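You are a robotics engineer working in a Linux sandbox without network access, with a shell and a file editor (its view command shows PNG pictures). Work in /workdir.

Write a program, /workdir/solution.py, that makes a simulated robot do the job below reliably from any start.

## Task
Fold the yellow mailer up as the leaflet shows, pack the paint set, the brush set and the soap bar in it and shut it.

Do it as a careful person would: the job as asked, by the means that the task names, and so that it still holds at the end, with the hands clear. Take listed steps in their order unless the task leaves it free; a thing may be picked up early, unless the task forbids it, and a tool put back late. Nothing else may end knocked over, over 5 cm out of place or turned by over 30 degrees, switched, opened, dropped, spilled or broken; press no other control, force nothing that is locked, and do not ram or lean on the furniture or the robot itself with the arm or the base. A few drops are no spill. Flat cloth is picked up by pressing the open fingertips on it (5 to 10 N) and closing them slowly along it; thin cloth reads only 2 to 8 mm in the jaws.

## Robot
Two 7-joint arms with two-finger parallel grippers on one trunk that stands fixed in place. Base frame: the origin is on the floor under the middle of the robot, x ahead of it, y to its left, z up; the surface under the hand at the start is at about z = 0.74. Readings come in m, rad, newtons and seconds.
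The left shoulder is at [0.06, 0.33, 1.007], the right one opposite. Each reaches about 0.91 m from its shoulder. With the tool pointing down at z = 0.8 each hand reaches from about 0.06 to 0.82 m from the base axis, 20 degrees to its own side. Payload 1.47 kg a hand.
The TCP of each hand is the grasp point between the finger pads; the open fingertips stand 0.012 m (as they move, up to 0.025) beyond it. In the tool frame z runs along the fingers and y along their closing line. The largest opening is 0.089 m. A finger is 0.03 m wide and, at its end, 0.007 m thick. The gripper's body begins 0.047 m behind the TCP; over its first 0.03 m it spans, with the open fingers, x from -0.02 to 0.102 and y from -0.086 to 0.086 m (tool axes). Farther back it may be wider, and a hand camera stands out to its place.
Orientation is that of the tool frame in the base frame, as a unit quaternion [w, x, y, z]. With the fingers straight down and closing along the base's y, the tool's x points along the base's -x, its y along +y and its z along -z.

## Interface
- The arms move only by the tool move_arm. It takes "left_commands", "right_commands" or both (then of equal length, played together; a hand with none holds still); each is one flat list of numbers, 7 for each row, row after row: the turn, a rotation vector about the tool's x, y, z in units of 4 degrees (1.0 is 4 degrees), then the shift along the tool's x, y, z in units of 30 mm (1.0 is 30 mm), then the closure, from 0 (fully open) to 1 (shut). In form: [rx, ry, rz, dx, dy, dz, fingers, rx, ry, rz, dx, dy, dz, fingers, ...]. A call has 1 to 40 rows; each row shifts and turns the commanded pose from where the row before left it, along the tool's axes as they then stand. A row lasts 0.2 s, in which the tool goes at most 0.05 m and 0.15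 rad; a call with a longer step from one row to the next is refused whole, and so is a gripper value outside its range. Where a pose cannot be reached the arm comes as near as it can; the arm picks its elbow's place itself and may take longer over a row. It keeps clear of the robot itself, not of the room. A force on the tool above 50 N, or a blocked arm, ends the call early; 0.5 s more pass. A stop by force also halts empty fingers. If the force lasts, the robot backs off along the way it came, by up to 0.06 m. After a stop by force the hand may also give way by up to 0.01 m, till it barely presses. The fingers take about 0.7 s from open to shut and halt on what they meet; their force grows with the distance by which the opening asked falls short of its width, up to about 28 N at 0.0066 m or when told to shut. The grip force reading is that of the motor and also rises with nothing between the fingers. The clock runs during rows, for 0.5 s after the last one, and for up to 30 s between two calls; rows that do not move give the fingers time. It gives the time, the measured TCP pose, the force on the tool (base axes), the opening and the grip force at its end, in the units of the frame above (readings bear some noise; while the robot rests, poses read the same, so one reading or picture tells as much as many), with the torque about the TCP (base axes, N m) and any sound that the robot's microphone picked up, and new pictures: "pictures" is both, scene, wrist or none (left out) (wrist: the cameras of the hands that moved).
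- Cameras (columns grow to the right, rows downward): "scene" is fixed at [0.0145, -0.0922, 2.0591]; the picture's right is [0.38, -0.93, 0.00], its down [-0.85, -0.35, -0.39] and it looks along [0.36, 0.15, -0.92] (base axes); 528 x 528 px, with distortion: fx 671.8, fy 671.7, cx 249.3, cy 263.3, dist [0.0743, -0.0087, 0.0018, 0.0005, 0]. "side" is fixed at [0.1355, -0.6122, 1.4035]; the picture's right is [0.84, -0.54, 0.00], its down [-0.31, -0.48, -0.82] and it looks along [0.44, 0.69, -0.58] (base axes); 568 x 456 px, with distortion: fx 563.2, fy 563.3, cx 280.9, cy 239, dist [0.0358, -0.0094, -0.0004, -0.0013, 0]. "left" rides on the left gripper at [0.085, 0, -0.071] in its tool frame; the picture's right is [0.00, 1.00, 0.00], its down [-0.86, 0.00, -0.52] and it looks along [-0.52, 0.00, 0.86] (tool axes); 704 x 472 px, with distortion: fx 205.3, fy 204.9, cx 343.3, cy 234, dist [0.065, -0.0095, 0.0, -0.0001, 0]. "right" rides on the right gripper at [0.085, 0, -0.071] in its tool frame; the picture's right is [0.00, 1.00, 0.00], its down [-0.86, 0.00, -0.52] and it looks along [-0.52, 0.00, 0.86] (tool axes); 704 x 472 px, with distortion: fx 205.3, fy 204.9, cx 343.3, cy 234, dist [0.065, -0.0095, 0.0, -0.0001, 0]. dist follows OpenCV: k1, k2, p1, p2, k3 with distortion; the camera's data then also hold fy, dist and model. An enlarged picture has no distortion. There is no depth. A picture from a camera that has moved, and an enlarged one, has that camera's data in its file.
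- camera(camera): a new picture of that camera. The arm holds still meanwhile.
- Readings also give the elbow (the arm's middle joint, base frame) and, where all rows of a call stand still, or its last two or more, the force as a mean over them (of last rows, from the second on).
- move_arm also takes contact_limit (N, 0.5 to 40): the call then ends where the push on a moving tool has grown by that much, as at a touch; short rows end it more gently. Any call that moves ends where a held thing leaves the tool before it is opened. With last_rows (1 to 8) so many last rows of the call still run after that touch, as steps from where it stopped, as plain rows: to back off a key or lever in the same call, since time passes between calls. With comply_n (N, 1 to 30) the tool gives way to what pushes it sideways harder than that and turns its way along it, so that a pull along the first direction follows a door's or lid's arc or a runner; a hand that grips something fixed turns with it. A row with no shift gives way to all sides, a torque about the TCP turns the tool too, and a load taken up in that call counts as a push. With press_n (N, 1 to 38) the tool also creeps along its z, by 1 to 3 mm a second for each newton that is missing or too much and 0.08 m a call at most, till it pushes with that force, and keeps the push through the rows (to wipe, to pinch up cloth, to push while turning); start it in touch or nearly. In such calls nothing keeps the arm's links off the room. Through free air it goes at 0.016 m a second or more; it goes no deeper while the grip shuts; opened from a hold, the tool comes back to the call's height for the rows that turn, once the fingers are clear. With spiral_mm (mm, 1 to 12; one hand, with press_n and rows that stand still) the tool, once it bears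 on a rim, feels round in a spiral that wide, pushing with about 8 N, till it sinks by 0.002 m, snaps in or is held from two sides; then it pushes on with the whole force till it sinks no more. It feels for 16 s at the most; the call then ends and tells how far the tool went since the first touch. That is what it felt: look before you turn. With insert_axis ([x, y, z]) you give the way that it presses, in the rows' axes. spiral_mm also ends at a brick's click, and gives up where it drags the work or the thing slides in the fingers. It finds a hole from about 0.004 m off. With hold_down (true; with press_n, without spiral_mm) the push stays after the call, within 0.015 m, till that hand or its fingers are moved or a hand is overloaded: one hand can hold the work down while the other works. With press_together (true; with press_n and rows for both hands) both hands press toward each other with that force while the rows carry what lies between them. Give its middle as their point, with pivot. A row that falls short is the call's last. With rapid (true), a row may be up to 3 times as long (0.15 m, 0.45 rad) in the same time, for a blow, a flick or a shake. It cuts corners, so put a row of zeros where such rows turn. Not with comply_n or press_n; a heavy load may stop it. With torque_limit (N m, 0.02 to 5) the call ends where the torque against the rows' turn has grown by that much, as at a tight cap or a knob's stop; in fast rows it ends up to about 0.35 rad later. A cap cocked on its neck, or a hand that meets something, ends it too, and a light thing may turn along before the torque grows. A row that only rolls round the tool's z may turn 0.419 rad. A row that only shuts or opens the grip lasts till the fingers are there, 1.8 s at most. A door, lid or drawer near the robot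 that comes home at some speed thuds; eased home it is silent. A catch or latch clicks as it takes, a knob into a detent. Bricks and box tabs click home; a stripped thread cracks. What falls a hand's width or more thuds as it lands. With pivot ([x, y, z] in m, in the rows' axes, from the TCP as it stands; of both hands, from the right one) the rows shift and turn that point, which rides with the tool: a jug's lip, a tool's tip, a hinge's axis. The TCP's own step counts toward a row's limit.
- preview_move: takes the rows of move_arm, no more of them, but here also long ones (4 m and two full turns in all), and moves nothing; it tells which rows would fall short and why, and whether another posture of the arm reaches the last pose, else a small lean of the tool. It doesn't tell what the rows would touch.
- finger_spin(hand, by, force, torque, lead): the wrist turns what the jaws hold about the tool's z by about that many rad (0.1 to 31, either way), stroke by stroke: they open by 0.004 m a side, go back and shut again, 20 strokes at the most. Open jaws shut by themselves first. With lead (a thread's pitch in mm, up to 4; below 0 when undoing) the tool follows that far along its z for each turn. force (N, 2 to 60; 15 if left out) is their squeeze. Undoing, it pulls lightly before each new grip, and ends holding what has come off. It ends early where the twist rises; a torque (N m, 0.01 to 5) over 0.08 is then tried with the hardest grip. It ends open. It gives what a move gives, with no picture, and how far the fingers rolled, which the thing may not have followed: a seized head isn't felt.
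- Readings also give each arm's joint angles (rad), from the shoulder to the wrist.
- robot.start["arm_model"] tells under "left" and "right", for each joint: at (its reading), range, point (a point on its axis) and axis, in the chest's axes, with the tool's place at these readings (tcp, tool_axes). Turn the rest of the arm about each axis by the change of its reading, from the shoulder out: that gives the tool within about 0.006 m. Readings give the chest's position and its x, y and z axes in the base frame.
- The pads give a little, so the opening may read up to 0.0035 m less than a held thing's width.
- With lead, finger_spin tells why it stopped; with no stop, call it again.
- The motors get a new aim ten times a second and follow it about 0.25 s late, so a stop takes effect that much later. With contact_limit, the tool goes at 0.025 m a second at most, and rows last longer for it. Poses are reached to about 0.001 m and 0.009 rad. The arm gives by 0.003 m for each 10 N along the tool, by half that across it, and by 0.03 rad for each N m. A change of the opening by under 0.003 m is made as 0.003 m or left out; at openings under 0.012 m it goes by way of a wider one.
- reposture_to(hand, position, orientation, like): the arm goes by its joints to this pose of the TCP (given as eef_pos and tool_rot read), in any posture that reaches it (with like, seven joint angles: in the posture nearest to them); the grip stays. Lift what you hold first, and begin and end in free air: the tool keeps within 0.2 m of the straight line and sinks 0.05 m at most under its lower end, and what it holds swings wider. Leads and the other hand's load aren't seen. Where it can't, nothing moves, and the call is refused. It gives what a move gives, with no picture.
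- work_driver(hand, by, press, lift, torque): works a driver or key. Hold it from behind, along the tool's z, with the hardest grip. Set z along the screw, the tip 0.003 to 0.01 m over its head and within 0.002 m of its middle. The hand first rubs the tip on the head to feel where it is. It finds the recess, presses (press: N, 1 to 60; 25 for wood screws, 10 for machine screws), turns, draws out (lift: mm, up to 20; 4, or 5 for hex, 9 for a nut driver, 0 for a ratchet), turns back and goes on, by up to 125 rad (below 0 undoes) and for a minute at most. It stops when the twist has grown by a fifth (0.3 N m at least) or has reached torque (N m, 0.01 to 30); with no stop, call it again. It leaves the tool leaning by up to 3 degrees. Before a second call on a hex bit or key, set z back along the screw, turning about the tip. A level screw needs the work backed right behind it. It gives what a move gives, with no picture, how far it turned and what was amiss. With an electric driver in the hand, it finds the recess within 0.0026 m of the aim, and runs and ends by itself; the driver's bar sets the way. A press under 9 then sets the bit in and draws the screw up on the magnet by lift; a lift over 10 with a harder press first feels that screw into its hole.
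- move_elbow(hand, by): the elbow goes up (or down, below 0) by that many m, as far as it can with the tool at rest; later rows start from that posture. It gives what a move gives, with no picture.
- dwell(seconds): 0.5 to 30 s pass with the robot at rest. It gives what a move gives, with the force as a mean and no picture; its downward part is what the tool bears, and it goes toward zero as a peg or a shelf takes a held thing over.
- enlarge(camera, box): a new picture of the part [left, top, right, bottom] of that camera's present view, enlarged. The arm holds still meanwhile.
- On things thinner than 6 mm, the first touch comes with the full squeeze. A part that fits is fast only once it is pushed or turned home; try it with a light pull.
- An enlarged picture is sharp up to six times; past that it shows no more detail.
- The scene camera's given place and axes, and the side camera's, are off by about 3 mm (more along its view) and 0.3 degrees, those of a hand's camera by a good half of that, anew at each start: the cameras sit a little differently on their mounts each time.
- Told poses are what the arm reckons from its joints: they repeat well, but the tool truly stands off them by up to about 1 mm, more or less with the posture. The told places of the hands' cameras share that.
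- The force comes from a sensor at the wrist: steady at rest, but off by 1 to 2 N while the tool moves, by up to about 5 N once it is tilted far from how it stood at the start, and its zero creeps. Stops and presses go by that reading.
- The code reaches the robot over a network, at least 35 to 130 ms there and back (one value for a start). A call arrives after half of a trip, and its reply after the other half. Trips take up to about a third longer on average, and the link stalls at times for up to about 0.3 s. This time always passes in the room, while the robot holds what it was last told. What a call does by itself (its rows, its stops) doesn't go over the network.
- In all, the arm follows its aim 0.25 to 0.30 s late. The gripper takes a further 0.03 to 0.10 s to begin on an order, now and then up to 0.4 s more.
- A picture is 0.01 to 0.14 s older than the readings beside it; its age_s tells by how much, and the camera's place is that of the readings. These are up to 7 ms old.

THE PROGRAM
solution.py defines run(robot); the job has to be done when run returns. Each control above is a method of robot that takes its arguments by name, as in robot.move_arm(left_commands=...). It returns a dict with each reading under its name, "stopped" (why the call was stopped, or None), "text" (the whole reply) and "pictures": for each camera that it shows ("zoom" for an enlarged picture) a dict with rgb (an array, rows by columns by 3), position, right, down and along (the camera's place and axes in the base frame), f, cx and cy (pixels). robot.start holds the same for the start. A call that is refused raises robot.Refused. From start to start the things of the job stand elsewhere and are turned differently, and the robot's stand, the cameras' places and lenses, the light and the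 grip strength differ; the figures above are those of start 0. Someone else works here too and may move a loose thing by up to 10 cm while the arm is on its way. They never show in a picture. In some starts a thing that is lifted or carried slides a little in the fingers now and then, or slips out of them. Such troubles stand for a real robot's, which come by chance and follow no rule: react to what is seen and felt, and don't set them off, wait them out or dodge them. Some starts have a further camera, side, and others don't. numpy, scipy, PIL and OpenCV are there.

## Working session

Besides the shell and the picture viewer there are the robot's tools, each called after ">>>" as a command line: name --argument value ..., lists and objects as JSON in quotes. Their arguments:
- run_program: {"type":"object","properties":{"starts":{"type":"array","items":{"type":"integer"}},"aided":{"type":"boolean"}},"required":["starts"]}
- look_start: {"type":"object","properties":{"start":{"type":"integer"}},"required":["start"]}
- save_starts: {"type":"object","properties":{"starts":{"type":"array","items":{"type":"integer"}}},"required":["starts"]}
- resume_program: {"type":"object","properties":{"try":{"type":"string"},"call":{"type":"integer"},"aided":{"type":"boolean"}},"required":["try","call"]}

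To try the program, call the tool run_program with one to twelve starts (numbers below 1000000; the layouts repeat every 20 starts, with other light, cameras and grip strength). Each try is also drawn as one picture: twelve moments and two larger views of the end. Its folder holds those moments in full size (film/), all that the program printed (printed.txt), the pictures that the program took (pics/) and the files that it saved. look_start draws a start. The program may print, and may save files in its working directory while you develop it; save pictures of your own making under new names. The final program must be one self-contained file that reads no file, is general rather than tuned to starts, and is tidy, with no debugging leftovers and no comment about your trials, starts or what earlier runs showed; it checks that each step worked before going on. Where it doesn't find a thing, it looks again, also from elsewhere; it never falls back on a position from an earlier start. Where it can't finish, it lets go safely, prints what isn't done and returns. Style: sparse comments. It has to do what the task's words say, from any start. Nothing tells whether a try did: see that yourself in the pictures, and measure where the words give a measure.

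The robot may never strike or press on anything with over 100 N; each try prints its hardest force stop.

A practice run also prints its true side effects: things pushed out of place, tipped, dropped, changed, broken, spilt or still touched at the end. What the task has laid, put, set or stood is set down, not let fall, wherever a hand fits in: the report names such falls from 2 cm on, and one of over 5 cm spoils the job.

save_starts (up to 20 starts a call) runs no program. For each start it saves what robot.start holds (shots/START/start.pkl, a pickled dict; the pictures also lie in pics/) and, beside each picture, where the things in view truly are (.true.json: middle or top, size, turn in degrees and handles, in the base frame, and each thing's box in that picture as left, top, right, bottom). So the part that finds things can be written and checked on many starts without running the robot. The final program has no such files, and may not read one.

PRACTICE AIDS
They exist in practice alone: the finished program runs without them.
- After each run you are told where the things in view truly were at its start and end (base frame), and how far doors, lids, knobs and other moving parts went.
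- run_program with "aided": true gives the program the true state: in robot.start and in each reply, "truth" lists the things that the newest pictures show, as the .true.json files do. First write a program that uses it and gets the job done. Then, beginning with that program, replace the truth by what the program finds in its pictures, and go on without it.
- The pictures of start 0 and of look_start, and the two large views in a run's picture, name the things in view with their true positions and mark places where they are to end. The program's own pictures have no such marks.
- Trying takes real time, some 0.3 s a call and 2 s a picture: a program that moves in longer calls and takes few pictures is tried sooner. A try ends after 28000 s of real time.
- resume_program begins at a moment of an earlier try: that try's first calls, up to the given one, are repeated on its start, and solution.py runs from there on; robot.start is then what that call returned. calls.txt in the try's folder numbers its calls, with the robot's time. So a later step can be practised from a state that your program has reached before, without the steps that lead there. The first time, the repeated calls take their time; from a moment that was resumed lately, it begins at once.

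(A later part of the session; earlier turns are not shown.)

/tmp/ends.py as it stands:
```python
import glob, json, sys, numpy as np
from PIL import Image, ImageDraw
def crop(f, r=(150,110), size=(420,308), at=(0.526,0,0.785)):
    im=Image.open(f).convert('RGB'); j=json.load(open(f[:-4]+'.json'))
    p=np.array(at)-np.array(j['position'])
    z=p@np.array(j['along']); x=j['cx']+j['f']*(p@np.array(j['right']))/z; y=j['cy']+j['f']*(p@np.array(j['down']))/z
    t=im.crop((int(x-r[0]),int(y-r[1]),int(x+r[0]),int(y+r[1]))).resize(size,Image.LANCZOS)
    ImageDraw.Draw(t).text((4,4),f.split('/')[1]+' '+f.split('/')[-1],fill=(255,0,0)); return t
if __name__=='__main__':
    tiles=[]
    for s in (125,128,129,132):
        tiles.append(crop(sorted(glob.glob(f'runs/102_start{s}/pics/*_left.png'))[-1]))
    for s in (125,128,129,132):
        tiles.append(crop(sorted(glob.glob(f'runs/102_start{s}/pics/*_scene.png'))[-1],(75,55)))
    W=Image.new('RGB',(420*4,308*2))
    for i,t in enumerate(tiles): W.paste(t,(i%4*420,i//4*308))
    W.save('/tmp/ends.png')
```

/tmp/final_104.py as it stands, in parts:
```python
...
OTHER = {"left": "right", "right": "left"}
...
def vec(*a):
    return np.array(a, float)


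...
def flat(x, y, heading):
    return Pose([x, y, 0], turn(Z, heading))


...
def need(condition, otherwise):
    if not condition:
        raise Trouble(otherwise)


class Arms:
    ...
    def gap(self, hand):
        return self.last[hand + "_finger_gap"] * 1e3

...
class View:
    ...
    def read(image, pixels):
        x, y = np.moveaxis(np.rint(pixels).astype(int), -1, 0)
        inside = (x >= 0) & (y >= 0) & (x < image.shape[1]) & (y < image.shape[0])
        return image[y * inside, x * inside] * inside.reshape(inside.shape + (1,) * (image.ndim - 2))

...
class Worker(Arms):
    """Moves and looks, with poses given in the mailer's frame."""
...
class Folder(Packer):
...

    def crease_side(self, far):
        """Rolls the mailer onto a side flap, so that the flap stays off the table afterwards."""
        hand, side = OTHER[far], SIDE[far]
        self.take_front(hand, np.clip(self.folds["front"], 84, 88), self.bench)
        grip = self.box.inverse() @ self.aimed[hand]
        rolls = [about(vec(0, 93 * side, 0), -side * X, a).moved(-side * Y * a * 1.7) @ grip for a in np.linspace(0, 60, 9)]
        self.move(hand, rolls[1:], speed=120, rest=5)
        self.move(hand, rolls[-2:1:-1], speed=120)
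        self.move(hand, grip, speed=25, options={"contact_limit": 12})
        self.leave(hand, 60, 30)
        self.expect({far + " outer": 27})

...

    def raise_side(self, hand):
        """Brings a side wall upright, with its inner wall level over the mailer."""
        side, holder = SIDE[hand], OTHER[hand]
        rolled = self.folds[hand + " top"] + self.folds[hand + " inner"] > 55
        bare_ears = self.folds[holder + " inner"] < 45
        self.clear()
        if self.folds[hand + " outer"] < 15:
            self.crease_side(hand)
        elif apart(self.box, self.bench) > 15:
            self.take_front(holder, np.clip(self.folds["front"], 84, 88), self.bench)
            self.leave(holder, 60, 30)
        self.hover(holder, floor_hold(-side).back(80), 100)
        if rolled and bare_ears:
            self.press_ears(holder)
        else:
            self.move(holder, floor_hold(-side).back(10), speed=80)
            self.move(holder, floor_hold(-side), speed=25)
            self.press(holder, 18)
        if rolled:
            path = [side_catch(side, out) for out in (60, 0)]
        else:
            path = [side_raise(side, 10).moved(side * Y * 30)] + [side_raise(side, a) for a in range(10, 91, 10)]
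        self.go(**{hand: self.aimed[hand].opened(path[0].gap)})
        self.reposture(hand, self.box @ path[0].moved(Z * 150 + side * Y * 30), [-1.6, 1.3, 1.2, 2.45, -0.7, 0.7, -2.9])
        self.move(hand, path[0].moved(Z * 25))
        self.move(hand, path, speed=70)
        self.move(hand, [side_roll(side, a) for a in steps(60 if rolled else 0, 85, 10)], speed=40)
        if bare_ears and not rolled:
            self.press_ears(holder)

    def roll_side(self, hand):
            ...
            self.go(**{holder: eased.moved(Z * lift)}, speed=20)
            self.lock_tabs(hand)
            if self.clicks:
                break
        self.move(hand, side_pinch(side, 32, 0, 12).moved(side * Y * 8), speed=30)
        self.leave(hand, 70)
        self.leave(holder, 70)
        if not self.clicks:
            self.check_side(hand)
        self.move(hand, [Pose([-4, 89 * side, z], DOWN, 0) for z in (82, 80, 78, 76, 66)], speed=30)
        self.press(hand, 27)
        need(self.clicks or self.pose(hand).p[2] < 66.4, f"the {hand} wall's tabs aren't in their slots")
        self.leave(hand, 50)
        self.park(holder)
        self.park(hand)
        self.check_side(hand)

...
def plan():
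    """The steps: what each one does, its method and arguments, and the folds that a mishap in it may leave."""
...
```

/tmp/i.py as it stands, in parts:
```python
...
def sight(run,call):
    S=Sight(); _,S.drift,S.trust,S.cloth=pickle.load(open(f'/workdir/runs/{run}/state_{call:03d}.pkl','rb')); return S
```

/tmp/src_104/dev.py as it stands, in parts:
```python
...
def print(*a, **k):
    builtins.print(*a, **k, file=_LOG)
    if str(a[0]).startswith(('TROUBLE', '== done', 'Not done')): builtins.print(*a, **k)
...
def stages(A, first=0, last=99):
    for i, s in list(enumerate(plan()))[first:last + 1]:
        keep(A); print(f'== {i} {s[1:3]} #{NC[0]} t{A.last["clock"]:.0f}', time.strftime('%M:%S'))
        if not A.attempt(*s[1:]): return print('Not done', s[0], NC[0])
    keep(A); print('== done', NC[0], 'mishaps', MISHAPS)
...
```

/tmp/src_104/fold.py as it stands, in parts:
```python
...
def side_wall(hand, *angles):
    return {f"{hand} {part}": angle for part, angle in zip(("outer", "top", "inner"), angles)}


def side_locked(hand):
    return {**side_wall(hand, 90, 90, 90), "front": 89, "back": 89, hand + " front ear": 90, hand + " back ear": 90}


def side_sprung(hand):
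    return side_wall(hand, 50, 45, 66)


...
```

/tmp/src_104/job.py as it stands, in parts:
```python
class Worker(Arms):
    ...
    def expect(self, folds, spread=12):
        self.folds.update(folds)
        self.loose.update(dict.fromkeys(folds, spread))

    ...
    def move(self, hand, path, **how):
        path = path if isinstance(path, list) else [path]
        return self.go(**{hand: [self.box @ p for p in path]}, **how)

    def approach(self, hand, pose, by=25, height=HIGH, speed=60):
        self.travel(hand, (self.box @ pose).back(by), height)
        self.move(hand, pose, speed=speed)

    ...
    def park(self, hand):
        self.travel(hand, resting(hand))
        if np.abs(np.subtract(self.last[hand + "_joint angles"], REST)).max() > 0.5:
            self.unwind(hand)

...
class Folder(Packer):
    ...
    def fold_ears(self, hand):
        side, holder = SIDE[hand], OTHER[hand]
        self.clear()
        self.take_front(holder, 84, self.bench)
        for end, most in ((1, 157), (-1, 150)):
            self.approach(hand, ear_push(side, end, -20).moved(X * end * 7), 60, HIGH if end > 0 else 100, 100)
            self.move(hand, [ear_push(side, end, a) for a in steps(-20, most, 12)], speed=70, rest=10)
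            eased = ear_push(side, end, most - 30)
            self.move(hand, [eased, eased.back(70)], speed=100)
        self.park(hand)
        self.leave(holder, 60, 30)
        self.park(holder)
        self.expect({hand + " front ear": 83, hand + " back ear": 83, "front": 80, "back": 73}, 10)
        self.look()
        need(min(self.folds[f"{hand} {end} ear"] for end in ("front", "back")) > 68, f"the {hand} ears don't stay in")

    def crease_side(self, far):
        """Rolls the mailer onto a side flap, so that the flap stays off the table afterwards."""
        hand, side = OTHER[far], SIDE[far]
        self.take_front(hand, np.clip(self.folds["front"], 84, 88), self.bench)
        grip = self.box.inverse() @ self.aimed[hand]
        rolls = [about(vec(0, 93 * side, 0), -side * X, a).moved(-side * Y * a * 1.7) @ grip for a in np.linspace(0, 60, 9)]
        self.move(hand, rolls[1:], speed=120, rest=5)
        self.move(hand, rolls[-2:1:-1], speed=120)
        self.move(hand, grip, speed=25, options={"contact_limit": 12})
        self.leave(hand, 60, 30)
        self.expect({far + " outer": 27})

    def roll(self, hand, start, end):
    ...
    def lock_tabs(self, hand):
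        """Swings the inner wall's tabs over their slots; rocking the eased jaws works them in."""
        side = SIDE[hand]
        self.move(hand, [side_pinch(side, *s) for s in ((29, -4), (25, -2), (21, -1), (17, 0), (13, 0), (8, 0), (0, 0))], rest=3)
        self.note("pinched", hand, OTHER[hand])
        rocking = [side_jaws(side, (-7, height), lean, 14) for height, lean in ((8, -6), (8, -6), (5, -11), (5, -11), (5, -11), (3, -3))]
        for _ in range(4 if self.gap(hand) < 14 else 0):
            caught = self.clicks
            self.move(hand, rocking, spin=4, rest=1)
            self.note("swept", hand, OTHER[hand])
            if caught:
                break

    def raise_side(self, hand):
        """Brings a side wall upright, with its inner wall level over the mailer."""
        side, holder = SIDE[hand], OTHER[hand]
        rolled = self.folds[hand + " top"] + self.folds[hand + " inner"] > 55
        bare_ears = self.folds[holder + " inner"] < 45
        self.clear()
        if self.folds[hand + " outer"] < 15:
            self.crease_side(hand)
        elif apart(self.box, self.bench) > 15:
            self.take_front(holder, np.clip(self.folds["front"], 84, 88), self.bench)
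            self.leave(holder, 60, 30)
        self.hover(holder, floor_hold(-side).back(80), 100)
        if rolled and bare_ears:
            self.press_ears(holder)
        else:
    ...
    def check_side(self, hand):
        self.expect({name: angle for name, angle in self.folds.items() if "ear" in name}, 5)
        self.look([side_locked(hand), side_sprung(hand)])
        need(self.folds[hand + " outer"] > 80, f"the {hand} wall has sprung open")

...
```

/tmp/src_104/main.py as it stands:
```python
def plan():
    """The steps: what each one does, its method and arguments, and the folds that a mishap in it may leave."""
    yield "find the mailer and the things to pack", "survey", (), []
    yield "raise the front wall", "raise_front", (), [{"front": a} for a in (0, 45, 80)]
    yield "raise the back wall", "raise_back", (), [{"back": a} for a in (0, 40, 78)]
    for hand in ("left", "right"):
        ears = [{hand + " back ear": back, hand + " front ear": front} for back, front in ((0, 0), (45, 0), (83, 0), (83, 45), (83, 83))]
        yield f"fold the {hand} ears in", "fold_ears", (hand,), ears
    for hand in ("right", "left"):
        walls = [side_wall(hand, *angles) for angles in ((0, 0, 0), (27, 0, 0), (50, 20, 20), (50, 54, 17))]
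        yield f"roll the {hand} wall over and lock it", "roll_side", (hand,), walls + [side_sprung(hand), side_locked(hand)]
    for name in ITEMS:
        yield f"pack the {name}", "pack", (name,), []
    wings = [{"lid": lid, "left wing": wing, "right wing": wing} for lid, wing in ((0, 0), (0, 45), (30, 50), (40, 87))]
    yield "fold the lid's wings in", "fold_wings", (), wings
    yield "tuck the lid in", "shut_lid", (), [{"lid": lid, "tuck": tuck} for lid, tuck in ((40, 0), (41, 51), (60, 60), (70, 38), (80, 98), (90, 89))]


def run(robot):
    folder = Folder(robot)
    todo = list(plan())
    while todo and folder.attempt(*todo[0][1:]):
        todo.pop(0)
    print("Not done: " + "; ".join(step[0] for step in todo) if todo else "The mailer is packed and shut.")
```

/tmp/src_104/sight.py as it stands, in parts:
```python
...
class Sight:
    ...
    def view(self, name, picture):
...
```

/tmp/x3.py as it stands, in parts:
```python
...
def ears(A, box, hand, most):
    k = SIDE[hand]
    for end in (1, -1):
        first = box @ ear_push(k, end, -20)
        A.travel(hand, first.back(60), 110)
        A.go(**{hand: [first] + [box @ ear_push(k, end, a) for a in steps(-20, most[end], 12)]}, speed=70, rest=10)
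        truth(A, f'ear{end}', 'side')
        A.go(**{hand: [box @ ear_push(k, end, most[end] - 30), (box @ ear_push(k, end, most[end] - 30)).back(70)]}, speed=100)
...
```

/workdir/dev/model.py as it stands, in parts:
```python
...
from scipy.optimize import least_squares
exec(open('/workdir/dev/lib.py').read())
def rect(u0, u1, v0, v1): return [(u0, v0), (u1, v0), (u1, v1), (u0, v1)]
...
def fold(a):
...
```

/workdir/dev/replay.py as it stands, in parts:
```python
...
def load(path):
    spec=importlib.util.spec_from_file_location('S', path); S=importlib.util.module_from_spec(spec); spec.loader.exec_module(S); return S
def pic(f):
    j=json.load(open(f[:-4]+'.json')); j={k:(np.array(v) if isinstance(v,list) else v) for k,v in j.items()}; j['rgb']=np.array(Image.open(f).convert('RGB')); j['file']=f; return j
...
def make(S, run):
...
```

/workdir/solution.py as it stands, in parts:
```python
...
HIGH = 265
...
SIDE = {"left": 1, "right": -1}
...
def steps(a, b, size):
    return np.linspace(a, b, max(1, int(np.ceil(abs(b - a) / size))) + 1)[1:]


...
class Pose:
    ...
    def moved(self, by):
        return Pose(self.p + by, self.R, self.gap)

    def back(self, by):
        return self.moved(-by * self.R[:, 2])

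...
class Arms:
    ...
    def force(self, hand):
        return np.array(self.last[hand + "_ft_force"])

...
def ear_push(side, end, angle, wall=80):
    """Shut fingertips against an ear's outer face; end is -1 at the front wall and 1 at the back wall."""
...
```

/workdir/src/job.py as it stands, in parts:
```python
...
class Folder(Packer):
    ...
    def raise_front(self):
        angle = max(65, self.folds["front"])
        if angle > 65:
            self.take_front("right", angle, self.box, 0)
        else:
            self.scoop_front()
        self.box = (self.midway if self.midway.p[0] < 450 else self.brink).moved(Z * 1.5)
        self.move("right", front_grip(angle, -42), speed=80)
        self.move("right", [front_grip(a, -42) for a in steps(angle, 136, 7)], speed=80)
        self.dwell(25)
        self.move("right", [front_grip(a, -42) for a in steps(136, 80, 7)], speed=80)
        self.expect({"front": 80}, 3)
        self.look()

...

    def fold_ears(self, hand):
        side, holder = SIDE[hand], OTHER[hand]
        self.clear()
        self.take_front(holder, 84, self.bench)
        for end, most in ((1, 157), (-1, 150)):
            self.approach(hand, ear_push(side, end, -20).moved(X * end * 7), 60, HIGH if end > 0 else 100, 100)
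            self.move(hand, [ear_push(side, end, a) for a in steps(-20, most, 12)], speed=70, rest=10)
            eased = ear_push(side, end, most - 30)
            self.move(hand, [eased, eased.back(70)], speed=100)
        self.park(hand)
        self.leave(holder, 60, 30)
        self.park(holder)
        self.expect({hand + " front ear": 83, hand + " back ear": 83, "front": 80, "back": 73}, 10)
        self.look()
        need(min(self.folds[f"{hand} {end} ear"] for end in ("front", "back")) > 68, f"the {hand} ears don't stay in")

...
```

```bash
cd /workdir && cat > /tmp/rp.py <<'E'
import sys; sys.path.insert(0,'/workdir/dev')
from replay import *
from multiprocessing import Pool
def one(run):
    S=load(sys.argv[1]); A=make(S,run); out=[]
    A.note=lambda *a:None
    look=S.Worker.look
    def lk(s,*a,**k):
        f=s.fs[0][-14:-10] if s.fs else ''
        import traceback; who=[t.name for t in traceback.extract_stack()[-4:-1]]
        try: look(s,*a,**k)
        finally:
            if any(w in who for w in ('raise_side','crease_side','check_side')):
                out.append(f"  {f} {who[-2][:6]} {S.vec(*s.box.p[:2],s.box.heading)} "+' '.join(f"{h[0]}:"+'/'.join(f"{s.folds[h+' '+p]:.0f}" for p in ('outer','top','inner')) for h in S.SIDE)+f" f{s.folds['front']:.0f} b{s.folds['back']:.0f}")
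    S.Worker.look=lk
    try:
        for st in list(S.plan())[:7]:
            getattr(A,st[1])(*st[2])
    except Exception as e: out.append('  EXC '+repr(e)[:100])
    return run+'\n'+'\n'.join(out)
if __name__=='__main__':
    import os; os.environ['OMP_NUM_THREADS']='1'
    with Pool(6) as p:
        for r in p.imap(one,sys.argv[2:]): print(r,flush=True)
E
nproc; OMP_NUM_THREADS=1 timeout 550 python3 /tmp/rp.py /tmp/final_104.py 105_start159 105_start158 105_start157 105_start156 105_start155 105_start150
```

```text
2
105_start159
  /202 take_f [521.9   0.9   0.2] l:0/-0/-0 r:0/0/0 f82 b73
  /215 raise_ [522.2  -0.1   0.1] l:0/-1/-1 r:27/0/0 f82 b72
  /252 roll_s [525.7  -1.8   0.7] l:1/-0/-0 r:90/90/90 f89 b89
  /256 take_f [525.8  -2.1   0.7] l:0/-0/-0 r:90/90/90 f89 b89
  /269 raise_ [519.5  -0.8   0.3] l:16/-0/-0 r:89/90/90 f89 b89
  /321 roll_s [515.2 -13.1   2.1] l:92/90/90 r:89/90/90 f90 b89
105_start158
  /158 take_f [521.4   0.5   0.2] l:0/0/0 r:0/1/1 f85 b72
  /172 raise_ [522.   -0.3   0.3] l:0/0/0 r:27/1/1 f85 b72
  /209 roll_s [526.4  -1.3   1.2] l:0/0/0 r:90/90/90 f89 b90
  /213 take_f [525.9  -1.2   1.1] l:0/0/0 r:90/90/90 f89 b90
  /226 raise_ [521.4   0.3   0.1] l:27/0/0 r:90/90/90 f89 b89
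  /262 roll_s [523.3   1.    0.2] l:89/90/90 r:90/90/90 f89 b90
105_start157
  /236 take_f [519.6  -0.5  -0.2] l:0/0/0 r:1/0/0 f84 b72
  /249 raise_ [519.9  -1.1  -0.1] l:0/-0/0 r:27/0/0 f84 b72
  /287 roll_s [521.6  -3.    0.4] l:0/-0/0 r:89/90/90 f90 b89
  /291 take_f [520.9  -2.8   0.3] l:0/0/0 r:90/90/90 f90 b89
  /304 raise_ [520.4   1.   -0.4] l:27/0/0 r:90/90/90 f90 b88
  /339 roll_s [524.    2.3  -0.4] l:90/90/90 r:89/90/90 f89 b90
105_start156
  /172 take_f [521.7  -0.4  -0.1] l:-0/0/0 r:-0/1/1 f83 b73
  /186 raise_ [522.   -0.6  -0.3] l:-0/0/0 r:26/1/1 f83 b73
  /224 roll_s [524.2  -2.8   0.3] l:-0/0/0 r:91/90/90 f91 b89
  /228 take_f [523.4  -3.1   0.1] l:-0/0/1 r:91/90/90 f91 b89
  /241 raise_ [521.3   1.4   0.1] l:27/1/1 r:91/90/90 f91 b88
  /276 roll_s [524.    3.1   0. ] l:90/90/90 r:92/90/90 f89 b90
105_start155
  /188 take_f [520.4   0.5   0.1] l:-0/0/0 r:-0/0/0 f82 b73
  /201 raise_ [520.3  -0.8   0.1] l:0/-0/-0 r:27/0/1 f82 b72
  /237 roll_s [522.9  -1.2   1.3] l:0/-0/0 r:94/90/90 f90 b90
  /241 take_f [522.3  -1.4   1.2] l:-0/0/0 r:95/90/90 f89 b89
  /254 raise_ [520.8   1.5   0.5] l:27/0/0 r:94/90/90 f89 b90
  /289 roll_s [522.8   2.9   0.5] l:90/90/90 r:95/90/90 f89 b90
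105_start150
  /217 take_f [521.5   0.5  -0.1] l:0/-0/-0 r:-0/1/1 f82 b73
  /230 raise_ [520.7  -0.6  -0.1] l:0/-0/-0 r:26/1/1 f82 b72
  /268 roll_s [522.9  -3.6   0.2] l:0/-0/-0 r:90/90/90 f90 b89
  /272 take_f [522.8  -3.6   0.2] l:0/-0/0 r:90/90/90 f90 b89
  /285 raise_ [521.1   1.5  -0.1] l:27/0/0 r:90/90/90 f90 b89
  /322 roll_s [522.7   3.   -0.2] l:89/90/90 r:90/90/90 f89 b90
```

View /workdir/runs/105_start159/film/06_564s.png

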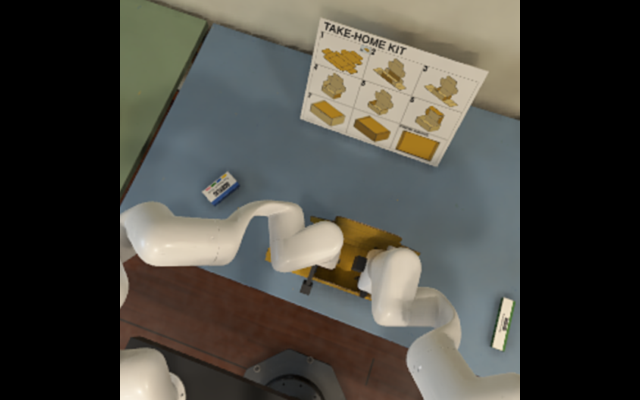

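```bash
cd /workdir && cat > /tmp/m159.py <<'E'
import sys,glob
sys.path.insert(0,'/tmp')
from ends import crop
from PIL import Image
W=Image.new('RGB',(420*3,320*2))
for i,(d,n) in enumerate((('105_start159',256),('105_start159',269),('105_start158',226))):
    W.paste(crop(f'runs/{d}/pics/{n:03d}_scene.png',(70,53),(420,320),(0.52,0.14,0.76)),(i*420,0))
    W.paste(crop(f'runs/{d}/pics/{n+1:03d}_left.png',(90,68),(420,320),(0.52,0.14,0.76)),(i*420,320))
W.save('/tmp/m159.png')
E
python3 /tmp/m159.py; cat /tmp/st127.py; sed -n 222,238p runs/105_start159/calls.txt | tr '\n' ';'; echo; grep -n -B14 -A0 'camera' runs/105_start158/calls.txt | sed -n '/^19[0-9]/p;/^18[0-9]/p' | cut -d' ' -f2,4 | tr '\n' ';'; grep -h pinched runs/097_*/log.txt runs/090_*/log.txt | grep -o '^ *pinched #[0-9]* [lr] \[[^]]*\] g[0-9.]*' | grep -o 'g[0-9.]*$' | sort | uniq -c | tr '\n' ' '
```

```text
import sys; sys.path.insert(0,'/workdir/dev')
from replay import *
S=load('/tmp/f2.py'); A=make(S,'102_start127')
for s in S.plan():
    if s[1]=='pack': break
    getattr(A,s[1])(*s[2])
print(A.fs[0], {n:(p.p,p.heading) for n,p in A.items.items()}, A.box.p)
def _pack(v):
    if isinstance(v, S.Pose): return ('Pose', v.p, v.R, v.gap)
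    return {k: _pack(x) for k, x in v.items()} if isinstance(v, dict) else v
d={k:_pack(v) for k,v in vars(A).items() if k not in ('robot','last','sight','views','fs','aimed') and not callable(v)}
pickle.dump((d,A.sight.drift,A.sight.trust,A.sight.cloth),open('/workdir/runs/102_start127/state_239.pkl','wb'))
calls=iter([False]); A.carries=lambda h,n: next(calls,True)
A.drag_item=lambda h,n,w: (print('drag',n,A.items[n].p,w,A.items['paint set'].p), sys.exit())
A.pack('soap bar')
222 458.1 s camera;223 458.2 s camera;224 458.3 s camera;225 463.2 s move_arm;226 463.2 s camera;227 463.3 s camera;228 463.4 s camera;229 464.5 s move_arm;230 465.7 s move_arm;231 467.7 s move_arm;232 468.5 s move_arm;233 471.7 s move_arm;234 473.5 s move_arm;235 474.9 s move_arm;236 476.3 s move_arm;237 477.5 s move_arm;238 478.9 s move_arm;
383.8 camera;383.9 camera;384.0 camera;389.5 move_arm;389.5 camera;389.6 camera;389.7 camera;390.8 move_arm;392.2 move_arm;394.1 move_arm;395.7 move_arm;398.9 move_arm;401.4 move_arm;403.4 move_arm;405.4 move_arm;406.6 move_arm;408.1 move_arm;408.2 camera;408.3 camera;408.4 camera;      1 g26.4       3 g26.7       1 g26.8       1 g26.9       1 g27.2       3 g27.5       2 g27.6       1 g27.7       1 g28.0       3 g28.1       4 g28.3       1 g28.4       3 g29.2       1 g29.6       3 g9.1      15 g9.2       3 g9.3       3 g9.4 
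```

View /tmp/m159.png

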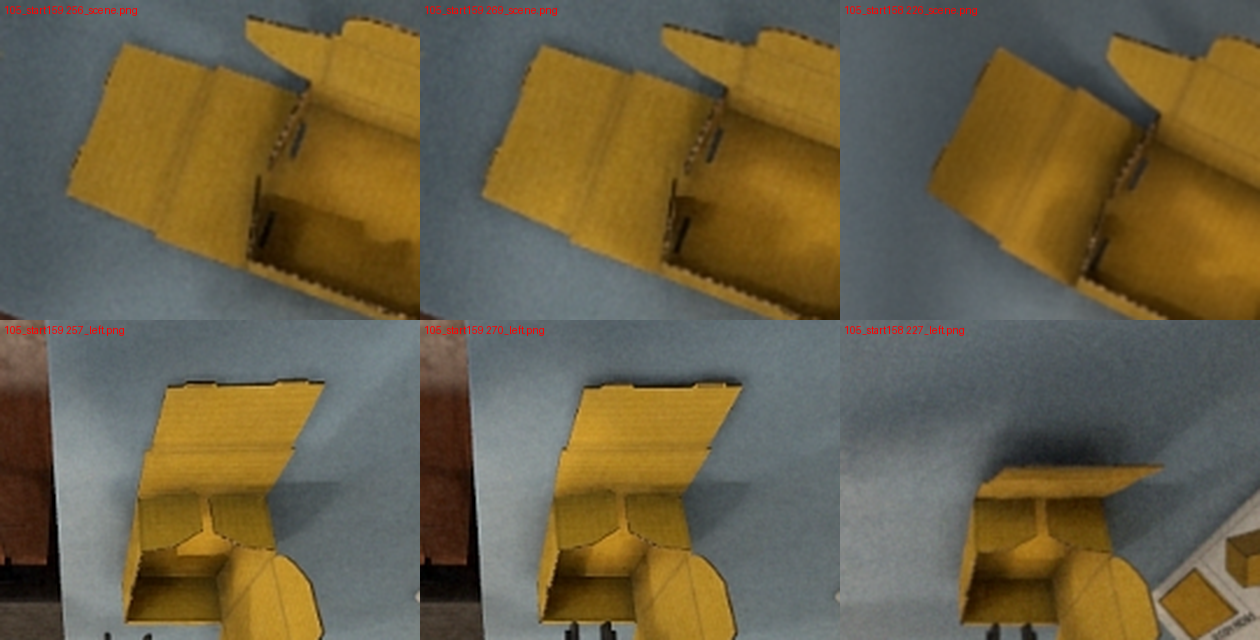

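```bash
cd /workdir && python3 - <<'E'
import re
def sub(f,a,b):
    s=open(f).read(); assert s.count(a)==1,(f,a,s.count(a)); open(f,'w').write(s.replace(a,b))
sub('src/fold.py','''def side_locked(hand):
    return {**side_wall(hand, 90, 90, 90), "front": 89, "back": 89, hand + " front ear": 90, hand + " back ear": 90}


def side_sprung(hand):
    return side_wall(hand, 50, 45, 66)
''','''def side_states(hand):
    """How a side wall may be found: locked, sprung open, partly rolled, creased or flat."""
    locked = {**side_wall(hand, 90, 90, 90), "front": 89, "back": 89, hand + " front ear": 90, hand + " back ear": 90}
    return [locked] + [side_wall(hand, *angles) for angles in ((50, 45, 66), (50, 54, 17), (50, 20, 20), (27, 0, 0), (0, 0, 0))]
''')
sub('src/main.py','''        walls = [side_wall(hand, *angles) for angles in ((0, 0, 0), (27, 0, 0), (50, 20, 20), (50, 54, 17))]
        yield f"roll the {hand} wall over and lock it", "roll_side", (hand,), walls + [side_sprung(hand), side_locked(hand)]
''','''        yield f"roll the {hand} wall over and lock it", "roll_side", (hand,), side_states(hand)
''')
sub('src/job.py','''        self.look([side_locked(hand), side_sprung(hand)])
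        need(self.folds[hand + " outer"] > 80, f"the {hand} wall has sprung open")''','''        self.look(side_states(hand))
        need(self.folds[hand + " outer"] > 80, f"the {hand} wall isn't locked upright")''')
sub('src/job.py','''        self.expect({far + " outer": 27})
''','''        self.look([{far + " outer": angle} for angle in (27, 0)])
        need(self.folds[far + " outer"] > 18, f"the {far} side flap doesn't stay off the table")
''')
sub('src/job.py','if self.folds[hand + " outer"] < 15:','if self.folds[hand + " outer"] <= 18:')
sub('src/job.py','''        self.note("pinched", hand, OTHER[hand])
''','''        self.note("pinched", hand, OTHER[hand])
        need(self.gap(hand) > 6, f"the {hand} wall isn't between the jaws")
''')
E
./mkfinal /tmp/f3.py
cat > /tmp/neg.py <<'E'
# replays with the OLD build to record the state before each look, then applies NEW checks to before/after pictures
import sys; sys.path.insert(0,'/workdir/dev')
from replay import *
from multiprocessing import Pool
import copy, traceback
def one(run):
    S=load('/tmp/final_104.py'); A=make(S,run); rec=[]
    look=S.Worker.look
    def lk(s,*a,**k):
        who=[t.name for t in traceback.extract_stack()]
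        r=dict(who=who[-5:-1],box=(s.box.p,s.box.heading) if s.box else None,folds=dict(s.folds),loose=dict(s.loose),drift=s.sight.drift.copy(),trust=s.sight.trust.copy(),files=s.fs[:3],step=s.step)
        rec.append(r); look(s,*a,**k); r['cloth']=s.sight.cloth; r['after']=dict(s.folds)
    S.Worker.look=lk
    try:
        for st in list(S.plan())[:7]:
            A.step=st[1:3]; getattr(A,st[1])(*st[2])
    except Exception as e: print(run,'EXC',repr(e)[:80])
    pickle.dump(rec,open(f'/tmp/rec_{run}.pkl','wb')); return run
if __name__=='__main__':
    with Pool(2) as p: print(p.map(one,sys.argv[1:],1))
E
time OMP_NUM_THREADS=1 timeout 570 python3 /tmp/neg.py $(ls runs | grep -E '^10[45]_')
```

```text
1529 lines
104_start140 EXC Done("desync ['/workdir/runs/104_start140/pics/038_scene.png'] {'camera': 'right
105_start149 EXC Trouble("the mailer isn't seen as it should be")
104_start147 EXC Done("desync ['/workdir/runs/104_start147/pics/036_right.png'] {'camera': 'scene
105_start154 EXC Done("desync ['/workdir/runs/105_start154/pics/023_left.png'] {'camera': 'right'
['104_start136', '104_start137', '104_start138', '104_start139', '104_start140', '104_start141', '104_start142', '104_start143', '104_start144', '104_start145', '104_start146', '104_start147', '105_start148', '105_start149', '105_start150', '105_start151', '105_start152', '105_start153', '105_start154', '105_start155', '105_start156', '105_start157', '105_start158', '105_start159']
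real	4m1.714s
user	7m25.103s
sys	0m12.418s
```

```bash
cd /workdir && cat > /tmp/neg2.py <<'E'
import sys; sys.path.insert(0,'/workdir/dev')
from replay import *
from multiprocessing import Pool
def one(run):
    S=load('/tmp/f3.py'); rec=pickle.load(open(f'/tmp/rec_{run}.pkl','rb'))
    if not any(r['step'][0]=='roll_side' and r['step'][1]==('left',) and 'check_side' in r['who'] and 'after' in r for r in rec): return run+' skipped'
    A=make(S,run); A.sight.cloth=rec[1]['cloth']
    def test(state,files,options,expect=None):
        A.box=S.flat(*state['box'][0][:2],state['box'][1]); A.folds=dict(state['folds']); A.loose=dict(state['loose'])
        A.sight.drift=state['drift'].copy(); A.sight.trust=state['trust'].copy()
        A.shoot=lambda: [A.sight.view(n,pic(f)) for n,f in zip(S.CAMERAS,files)]
        try: A.look(options); return A.folds
        except S.Trouble: return {k:-99 for k in A.folds}
    out=run[-3:]
    for hand in ('right','left'):
        rs=[r for r in rec if r['step']==('roll_side',(hand,))]
        before=[r for r in rs if 'take_front' in r['who']][-1]; creased=[r for r in rs if r['who'][-2]=='raise_side'][-1]; done=[r for r in rs if 'check_side' in r['who']][0 if run.endswith('159') else -1]
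        o=hand+' outer'; opts=[{o:27},{o:0}]
        out+=f" | {hand[0]} crease {test(creased,creased['files'],opts)[o]:.0f}/{test(before,before['files'],opts)[o]:.0f}"
        out+=f" lock {test(done,done['files'],S.side_states(hand))[o]:.0f}/{test(before,before['files'],S.side_states(hand))[o]:.0f}"
        rs=[r for r in rec if r['step']==('fold_ears',(hand,))]; done=rs[-1]; ears=[f'{hand} {e} ear' for e in ('front','back')]
        prev=rec[rec.index(rs[0])-1] if False else rs[0]
        neg=dict(prev,folds=done['folds'],loose=done['loose'])
        f=test(neg,prev['files'],[{}]); out+=f" ears {min(done['after'][e] for e in ears):.0f}/{f[ears[0]]:.0f},{f[ears[1]]:.0f}"
        opts=[{},{ears[0]:0},{ears[1]:0}]
        p=test(done,done['files'],opts); f=test(neg,prev['files'],opts); out+=f" new {min(p[e] for e in ears):.0f}/{f[ears[0]]:.0f},{f[ears[1]]:.0f}"
    return out
if __name__=='__main__':
    with Pool(2) as p:
        for r in p.imap(one,sys.argv[1:]): print(r,flush=True)
E
time OMP_NUM_THREADS=1 timeout 570 python3 /tmp/neg2.py $(ls -r runs | grep -E '^10[45]_')
```

```text
159 | r crease 27/0 lock 90/0 ears 84/83,83 new 84/83,-1 | l crease 2/0 lock 1/-1 ears 84/83,83 new 84/83,0
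158 | r crease 27/0 lock 90/-0 ears 84/83,83 new 84/83,-1 | l crease 27/0 lock 89/-1 ears 84/84,83 new 83/0,83
157 | r crease 27/1 lock 89/-0 ears 84/83,84 new 83/83,-0 | l crease 27/0 lock 90/-1 ears 84/84,83 new 0/83,1
156 | r crease 26/-1 lock 91/-1 ears 83/83,83 new -0/83,-0 | l crease 27/-0 lock 90/-1 ears 84/84,83 new 84/2,83
155 | r crease 27/-0 lock 94/-1 ears 83/83,83 new 83/83,-1 | l crease 27/-0 lock 90/-1 ears 84/84,83 new 84/83,-0
105_start154 skipped
153 | r crease 27/-0 lock 91/-0 ears 83/84,84 new 83/83,-1 | l crease 27/0 lock 89/-1 ears 84/84,83 new 84/84,1
152 | r crease 27/0 lock 90/-0 ears 83/83,83 new 83/83,-1 | l crease 1/1 lock 26/-1 ears 84/84,83 new 83/84,0
151 | r crease 26/-0 lock 94/-1 ears 84/84,83 new 83/83,-0 | l crease 25/0 lock 90/-0 ears 84/84,83 new 84/84,-1
150 | r crease 26/-0 lock 90/-1 ears 84/83,83 new 84/83,-1 | l crease 27/0 lock 89/-1 ears 84/83,83 new 83/84,0
105_start149 skipped
148 | r crease 27/-0 lock 94/-0 ears 83/83,83 new 83/83,-1 | l crease 27/0 lock 89/-1 ears 84/84,83 new 84/84,0
104_start147 skipped
146 | r crease 26/-0 lock 94/-0 ears 84/83,83 new 83/83,-1 | l crease 27/0 lock 89/-1 ears 84/84,83 new 0/83,0
145 | r crease 27/0 lock 90/-1 ears 84/83,83 new 84/83,-1 | l crease 27/1 lock 88/-1 ears 84/83,83 new 84/83,-1
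144 | r crease 28/0 lock 90/0 ears 84/83,83 new 84/83,-0 | l crease 27/1 lock 89/-0 ears 84/83,83 new 84/83,0
143 | r crease 27/0 lock 90/-0 ears 83/83,83 new 2/83,-1 | l crease 27/0 lock 90/-1 ears 84/84,83 new 84/83,-1
142 | r crease 27/0 lock 90/-0 ears 84/83,83 new 84/83,-1 | l crease 28/0 lock 96/-1 ears 84/83,83 new 83/83,0
141 | r crease 27/1 lock 92/0 ears 84/83,83 new 83/83,-0 | l crease 8/0 lock 89/-1 ears 84/83,83 new 84/83,1
104_start140 skipped
139 | r crease 27/0 lock 89/-0 ears 84/83,83 new 84/83,-1 | l crease 27/1 lock 93/-0 ears 84/83,83 new 84/83,-1
138 | r crease 27/-1 lock 89/-1 ears 84/83,83 new 83/83,-1 | l crease 27/-0 lock 92/-1 ears 83/83,83 new 83/1,83
137 | r crease 27/1 lock 94/0 ears 83/83,83 new 83/83,-1 | l crease 27/0 lock 89/-1 ears 84/84,83 new 83/83,-1
136 | r crease 27/-1 lock 89/-1 ears 84/84,83 new 84/83,0 | l crease 27/-0 lock 90/-1 ears 84/83,83 new 84/1,83
real	2m21.697s
user	4m39.986s
sys	0m0.837s
```

```bash
cd /workdir
python3 - <<'E'
def sub(f,a,b):
    s=open(f).read(); assert s.count(a)==1,(f,a,s.count(a)); open(f,'w').write(s.replace(a,b))
sub('src/job.py','''            eased = ear_push(side, end, most - 30)
            self.move(hand, [eased, eased.back(70)], speed=100)
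''','''            pushing, eased = self.force(hand), ear_push(side, end, most - 30)
            self.move(hand, [eased, eased.back(70)], speed=100, rest=2)
            self.note(f"ear {hand} {end} {pushing - self.force(hand)} {np.linalg.norm(pushing - self.force(hand)):.2f}")
''')
E
./mk <<'E'
def trial(A):
    stages(A, 0, 4)
    for hand, side in SIDE.items():
        for end, most in ((1, 157), (-1, 150)):
            up = lambda p: p.moved(vec(-60, 0, 110))
            A.approach(hand, up(ear_push(side, end, 60)), 20, HIGH, 100)
            A.move(hand, [up(ear_push(side, end, a)) for a in steps(60, most, 12)], speed=70, rest=10)
            pushing, eased = A.force(hand), up(ear_push(side, end, most - 30))
            A.move(hand, [eased, eased.back(70)], speed=100, rest=2)
            A.note(f"air {hand} {end} {pushing - A.force(hand)} {np.linalg.norm(pushing - A.force(hand)):.2f}")
        A.park(hand)
E
python3 - <<'E'
import sys; sys.path.insert(0,'/workdir/dev')
from replay import *
S=load('/tmp/final_104.py'); A=make(S,'105_start159')
for s in list(S.plan())[:6]: getattr(A,s[1])(*s[2])
print(A.fs[0], A.box.p)
def _pack(v):
    if isinstance(v, S.Pose): return ('Pose', v.p, v.R, v.gap)
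    return {k: _pack(x) for k, x in v.items()} if isinstance(v, dict) else v
d={k:_pack(v) for k,v in vars(A).items() if k not in ('robot','last','sight','views','fs','aimed') and not callable(v)}
pickle.dump((d,A.sight.drift,A.sight.trust,A.sight.cloth),open('/workdir/runs/105_start159/state_224.pkl','wb'))
E
```

```text
/workdir/runs/105_start159/pics/256_scene.png [525.7  -1.8   0. ]
```

>>> run_program --starts '[151,158,141]' --aided true

```text
start 151: the program ran to its end; ended at 362 s after 162 calls; force stops 0; side effects: none; picture: runs/106_start151/film.png
truly, at the start (base frame, m): yellow mailer middle [0.454, -0.043, 0.741], turned -87.0 degrees; paint set middle [0.491, 0.246, 0.749], turned 61.0 degrees; yellow mailer inside top [0.458, -0.043, 0.743], turned -87.0 degrees; brush set middle [0.369, -0.49, 0.748], turned 85.0 degrees; soap bar middle [0.585, 0.145, 0.749], turned -108.0 degrees; yellow mailer left inner wall middle [0.444, 0.151, 0.741], turned to 0.0 degrees (shut 90.0, open 0.0); yellow mailer left wall top middle [0.445, 0.117, 0.741], turned to 0.0 degrees (shut 90.0, open 0.0); yellow mailer left outer wall middle [0.447, 0.082, 0.741], turned to 0.0 degrees (shut 90.0, open 0.0); yellow mailer left front ear middle [0.356, 0.07, 0.741], turned to -0.0 degrees (shut 90.0, open 0.0); yellow mailer left back ear middle [0.539, 0.079, 0.741], turned to 0.0 degrees (shut 90.0, open 0.0); yellow mailer right wall top middle [0.462, -0.202, 0.741], turned to 0.0 degrees (shut 90.0, open 0.0); yellow mailer right inner wall middle [0.464, -0.237, 0.741], turned to 0.0 degrees (shut 90.0, open 0.0); yellow mailer right front ear middle [0.368, -0.165, 0.741], turned to -0.0 degrees (shut 90.0, open 0.0); yellow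 mailer right outer wall middle [0.46, -0.168, 0.741], turned to 0.0 degrees (shut 90.0, open 0.0); yellow mailer right back ear middle [0.551, -0.155, 0.741], turned to 0.0 degrees (shut 90.0, open 0.0); yellow mailer front wall middle [0.361, -0.048, 0.741], turned to 0.0 degrees (shut 90.0, open 0.0)
truly, at the end (base frame, m): yellow mailer middle [0.521, 0.001, 0.741], turned -90.0 degrees; paint set middle [0.52, 0.506, 0.749], turned 0.0 degrees; yellow mailer inside top [0.525, 0.001, 0.743], turned -90.0 degrees; brush set middle [0.369, -0.49, 0.748], turned 85.0 degrees; soap bar middle [0.519, 0.41, 0.749], turned 0.0 degrees; yellow mailer left inner wall middle [0.521, 0.195, 0.742], turned to 0.0 degrees (shut 90.0, open 0.0); yellow mailer right inner wall middle [0.521, -0.193, 0.742], turned to 0.1 degrees (shut 90.0, open 0.0); yellow mailer left wall top middle [0.521, 0.161, 0.742], turned to -0.0 degrees (shut 90.0, open 0.0); yellow mailer right wall top middle [0.521, -0.159, 0.742], turned to 0.0 degrees (shut 90.0, open 0.0); yellow mailer left front ear middle [0.481, 0.095, 0.776], turned to 81.5 degrees (shut 90.0, open 0.0); yellow mailer left lid wing middle [0.619, 0.106, 0.86], turned to 0.2 degrees (shut 90.0, open 0.0); yellow mailer right front ear middle [0.481, -0.093, 0.776], turned to 82.4 degrees (shut 90.0, open 0.0); yellow mailer right lid wing middle [0.619, -0.105, 0.86], turned to 0.2 degrees (shut 90.0, open 0.0); yellow mailer left outer wall middle [0.521, 0.126, 0.742], turned to 0.1 degrees (shut 90.0, open 0.0); yellow mailer right outer wall middle [0.521, -0.124, 0.742], turned to 0.1 degrees (shut 90.0, open 0.0); yellow mailer left back ear middle [0.565, 0.094, 0.778], turned to 83.8 degrees (shut 90.0, open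 0.0)
truly, parts that move: yellow mailer left inner wall turns from 90 (shut) to 0 (open) degrees: 0 at the start, 0 to 0.1 on the way, 0 at the end; yellow mailer left wall top turns from 90 (shut) to 0 (open) degrees: 0 at the start, -0.1 to 0 on the way, -0 at the end; yellow mailer left outer wall turns from 90 (shut) to 0 (open) degrees: 0 at the start, 0 to 0.8 on the way, 0.1 at the end; yellow mailer left front ear turns from 90 (shut) to 0 (open) degrees: -0 at the start, -0.7 to 148.2 on the way, 81.5 at the end; yellow mailer left back ear turns from 90 (shut) to 0 (open) degrees: 0 at the start, -1.3 to 152.2 on the way, 83.8 at the end; yellow mailer right wall top turns from 90 (shut) to 0 (open) degrees: 0 at the start, 0 to 0 on the way, 0 at the end; yellow mailer right inner wall turns from 90 (shut) to 0 (open) degrees: 0 at the start, 0 to 0.1 on the way, 0.1 at the end; yellow mailer right front ear turns from 90 (shut) to 0 (open) degrees: -0 at the start, -0.7 to 149.8 on the way, 82.4 at the end
== done 144 mishaps []

start 158: the program ran to its end; ended at 331 s after 149 calls; force stops 0; side effects: none; picture: runs/106_start158/film.png
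truly, at the start (base frame, m): yellow mailer middle [0.354, 0.093, 0.741], turned -93.0 degrees; paint set middle [0.39, 0.465, 0.749], turned 149.0 degrees; yellow mailer inside top [0.358, 0.093, 0.743], turned -93.0 degrees; brush set middle [0.336, -0.245, 0.748], turned -72.0 degrees; soap bar middle [0.651, 0.383, 0.749], turned 110.0 degrees; yellow mailer right back ear middle [0.44, -0.028, 0.741], turned to 0.0 degrees (shut 90.0, open 0.0); yellow mailer back wall middle [0.447, 0.089, 0.741], turned to -0.0 degrees (shut 90.0, open 0.0); yellow mailer right lid wing middle [0.534, -0.021, 0.741], turned to 0.0 degrees (shut 90.0, open 0.0); yellow mailer lid middle [0.538, 0.084, 0.741], turned to -0.0 degrees (shut 90.0, open 0.0); yellow mailer right outer wall middle [0.348, -0.032, 0.741], turned to 0.0 degrees (shut 90.0, open 0.0); yellow mailer right wall top middle [0.346, -0.066, 0.741], turned to 0.0 degrees (shut 90.0, open 0.0); yellow mailer left inner wall middle [0.363, 0.287, 0.741], turned to 0.0 degrees (shut 90.0, open 0.0); yellow mailer right inner wall middle [0.344, -0.101, 0.741], turned to 0.0 degrees (shut 90.0, open 0.0); yellow mailer tuck flap middle [0.626, 0.08, 0.741], turned to -0.0 degrees (shut 90.0, open 0.0); yellow mailer left back ear middle [0.451, 0.206, 0.741], turned to 0.0 degrees (shut 90.0, open 0.0); yellow mailer left lid wing middle [0.544, 0.189, 0.741], turned to 0.0 degrees (shut 90.0, open 0.0)
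truly, at the end (base frame, m): yellow mailer middle [0.52, 0.001, 0.741], turned -90.0 degrees; paint set middle [0.39, 0.465, 0.749], turned 149.0 degrees; yellow mailer inside top [0.524, 0.001, 0.743], turned -90.0 degrees; brush set middle [0.52, -0.41, 0.748], turned 0.0 degrees; soap bar middle [0.651, 0.383, 0.749], turned 110.0 degrees; yellow mailer left inner wall middle [0.52, 0.195, 0.742], turned to 0.0 degrees (shut 90.0, open 0.0); yellow mailer right inner wall middle [0.521, -0.193, 0.742], turned to 0.0 degrees (shut 90.0, open 0.0); yellow mailer left wall top middle [0.52, 0.161, 0.742], turned to -0.0 degrees (shut 90.0, open 0.0); yellow mailer right wall top middle [0.521, -0.159, 0.742], turned to -0.0 degrees (shut 90.0, open 0.0); yellow mailer left front ear middle [0.48, 0.095, 0.776], turned to 81.6 degrees (shut 90.0, open 0.0); yellow mailer right front ear middle [0.481, -0.093, 0.776], turned to 82.7 degrees (shut 90.0, open 0.0); yellow mailer left lid wing middle [0.617, 0.107, 0.86], turned to 0.1 degrees (shut 90.0, open 0.0); yellow mailer right lid wing middle [0.617, -0.104, 0.86], turned to 0.2 degrees (shut 90.0, open 0.0); yellow mailer left outer wall middle [0.52, 0.126, 0.742], turned to 0.1 degrees (shut 90.0, open 0.0); yellow mailer right outer wall middle [0.521, -0.124, 0.742], turned to 0.0 degrees (shut 90.0, open 0.0); yellow mailer left back ear middle [0.564, 0.094, 0.778], turned to 84.3 degrees (shut 90.0, open 0.0)
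truly, parts that move: yellow mailer right back ear turns from 90 (shut) to 0 (open) degrees: 0 at the start, -1.2 to 150.8 on the way, 83 at the end; yellow mailer back wall turns from 90 (shut) to 0 (open) degrees: -0 at the start, -0.6 to 136.2 on the way, 73.5 at the end; yellow mailer right lid wing turns from 90 (shut) to 0 (open) degrees: 0 at the start, 0 to 0.2 on the way, 0.2 at the end; yellow mailer lid turns from 90 (shut) to 0 (open) degrees: -0 at the start, -0 to 1.7 on the way, 0 at the end; yellow mailer right outer wall turns from 90 (shut) to 0 (open) degrees: 0 at the start, 0 to 0.3 on the way, 0 at the end; yellow mailer right wall top turns from 90 (shut) to 0 (open) degrees: 0 at the start, 0 to 0 on the way, -0 at the end; yellow mailer left inner wall turns from 90 (shut) to 0 (open) degrees: 0 at the start, 0 to 0.1 on the way, 0 at the end; yellow mailer right inner wall turns from 90 (shut) to 0 (open) degrees: 0 at the start, 0 to 0.1 on the way, 0 at the end
== done 131 mishaps []

start 141: the program ran to its end; ended at 433 s after 203 calls; force stops 0; side effects: none; picture: runs/106_start141/film.png
truly, at the start (base frame, m): yellow mailer middle [0.512, -0.016, 0.741], turned -117.0 degrees; paint set middle [0.595, 0.306, 0.749], turned 62.0 degrees; yellow mailer inside top [0.515, -0.018, 0.743], turned -117.0 degrees; brush set middle [0.532, -0.291, 0.748], turned -118.0 degrees; soap bar middle [0.406, 0.406, 0.749], turned 18.0 degrees; yellow mailer left front ear middle [0.482, 0.13, 0.741], turned to -0.0 degrees (shut 90.0, open 0.0); yellow mailer right outer wall middle [0.455, -0.127, 0.741], turned to 0.0 degrees (shut 90.0, open 0.0); yellow mailer right wall top middle [0.44, -0.159, 0.741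], turned to 0.0 degrees (shut 90.0, open 0.0); yellow mailer right inner wall middle [0.424, -0.189, 0.741], turned to 0.0 degrees (shut 90.0, open 0.0); yellow mailer left inner wall middle [0.599, 0.158, 0.741], turned to 0.0 degrees (shut 90.0, open 0.0); yellow mailer right front ear middle [0.377, -0.08, 0.741], turned to -0.0 degrees (shut 90.0, open 0.0); yellow mailer right back ear middle [0.541, -0.162, 0.741], turned to 0.0 degrees (shut 90.0, open 0.0); yellow mailer left wall top middle [0.583, 0.127, 0.741], turned to 0.0 degrees (shut 90.0, open 0.0); yellow mailer left outer wall middle [0.568, 0.096, 0.741], turned to 0.0 degrees (shut 90.0, open 0.0); yellow mailer front wall middle [0.429, 0.026, 0.741], turned to 0.0 degrees (shut 90.0, open 0.0); yellow mailer back wall middle [0.595, -0.058, 0.741], turned to -0.0 degrees (shut 90.0, open 0.0)
truly, at the end (base frame, m): yellow mailer middle [0.521, 0.002, 0.741], turned -90.0 degrees; paint set middle [0.542, 0.411, 0.749], turned 0.0 degrees; yellow mailer inside top [0.525, 0.002, 0.743], turned -90.0 degrees; brush set middle [0.52, -0.41, 0.748], turned -180.0 degrees; soap bar middle [0.406, 0.406, 0.749], turned 18.0 degrees; yellow mailer left inner wall middle [0.52, 0.196, 0.742], turned to 0.0 degrees (shut 90.0, open 0.0); yellow mailer right inner wall middle [0.521, -0.192, 0.742], turned to 0.0 degrees (shut 90.0, open 0.0); yellow mailer left wall top middle [0.52, 0.162, 0.742], turned to -0.0 degrees (shut 90.0, open 0.0); yellow mailer right wall top middle [0.521, -0.158, 0.742], turned to -0.0 degrees (shut 90.0, open 0.0); yellow mailer left front ear middle [0.481, 0.096, 0.776], turned to 81.2 degrees (shut 90.0, open 0.0); yellow mailer left lid wing middle [0.619, 0.108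, 0.86], turned to 0.3 degrees (shut 90.0, open 0.0); yellow mailer right front ear middle [0.481, -0.092, 0.776], turned to 82.1 degrees (shut 90.0, open 0.0); yellow mailer right lid wing middle [0.619, -0.103, 0.86], turned to 0.4 degrees (shut 90.0, open 0.0); yellow mailer left outer wall middle [0.52, 0.127, 0.742], turned to 0.1 degrees (shut 90.0, open 0.0); yellow mailer right outer wall middle [0.521, -0.123, 0.742], turned to 0.2 degrees (shut 90.0, open 0.0); yellow mailer left back ear middle [0.565, 0.094, 0.778], turned to 84.6 degrees (shut 90.0, open 0.0)
truly, parts that move: yellow mailer left front ear turns from 90 (shut) to 0 (open) degrees: -0 at the start, -0.6 to 147.9 on the way, 81.2 at the end; yellow mailer right outer wall turns from 90 (shut) to 0 (open) degrees: 0 at the start, 0 to 0.6 on the way, 0.2 at the end; yellow mailer right wall top turns from 90 (shut) to 0 (open) degrees: 0 at the start, -0.1 to 0 on the way, -0 at the end; yellow mailer right inner wall turns from 90 (shut) to 0 (open) degrees: 0 at the start, 0 to 0.1 on the way, 0 at the end; yellow mailer left inner wall turns from 90 (shut) to 0 (open) degrees: 0 at the start, 0 to 0.1 on the way, 0 at the end; yellow mailer right front ear turns from 90 (shut) to 0 (open) degrees: -0 at the start, -0.6 to 149.1 on the way, 82.1 at the end; yellow mailer right back ear turns from 90 (shut) to 0 (open) degrees: 0 at the start, -1.3 to 150.4 on the way, 82.8 at the end; yellow mailer left wall top turns from 90 (shut) to 0 (open) degrees: 0 at the start, 0 to 0 on the way, -0 at the end
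== done 185 mishaps []
```

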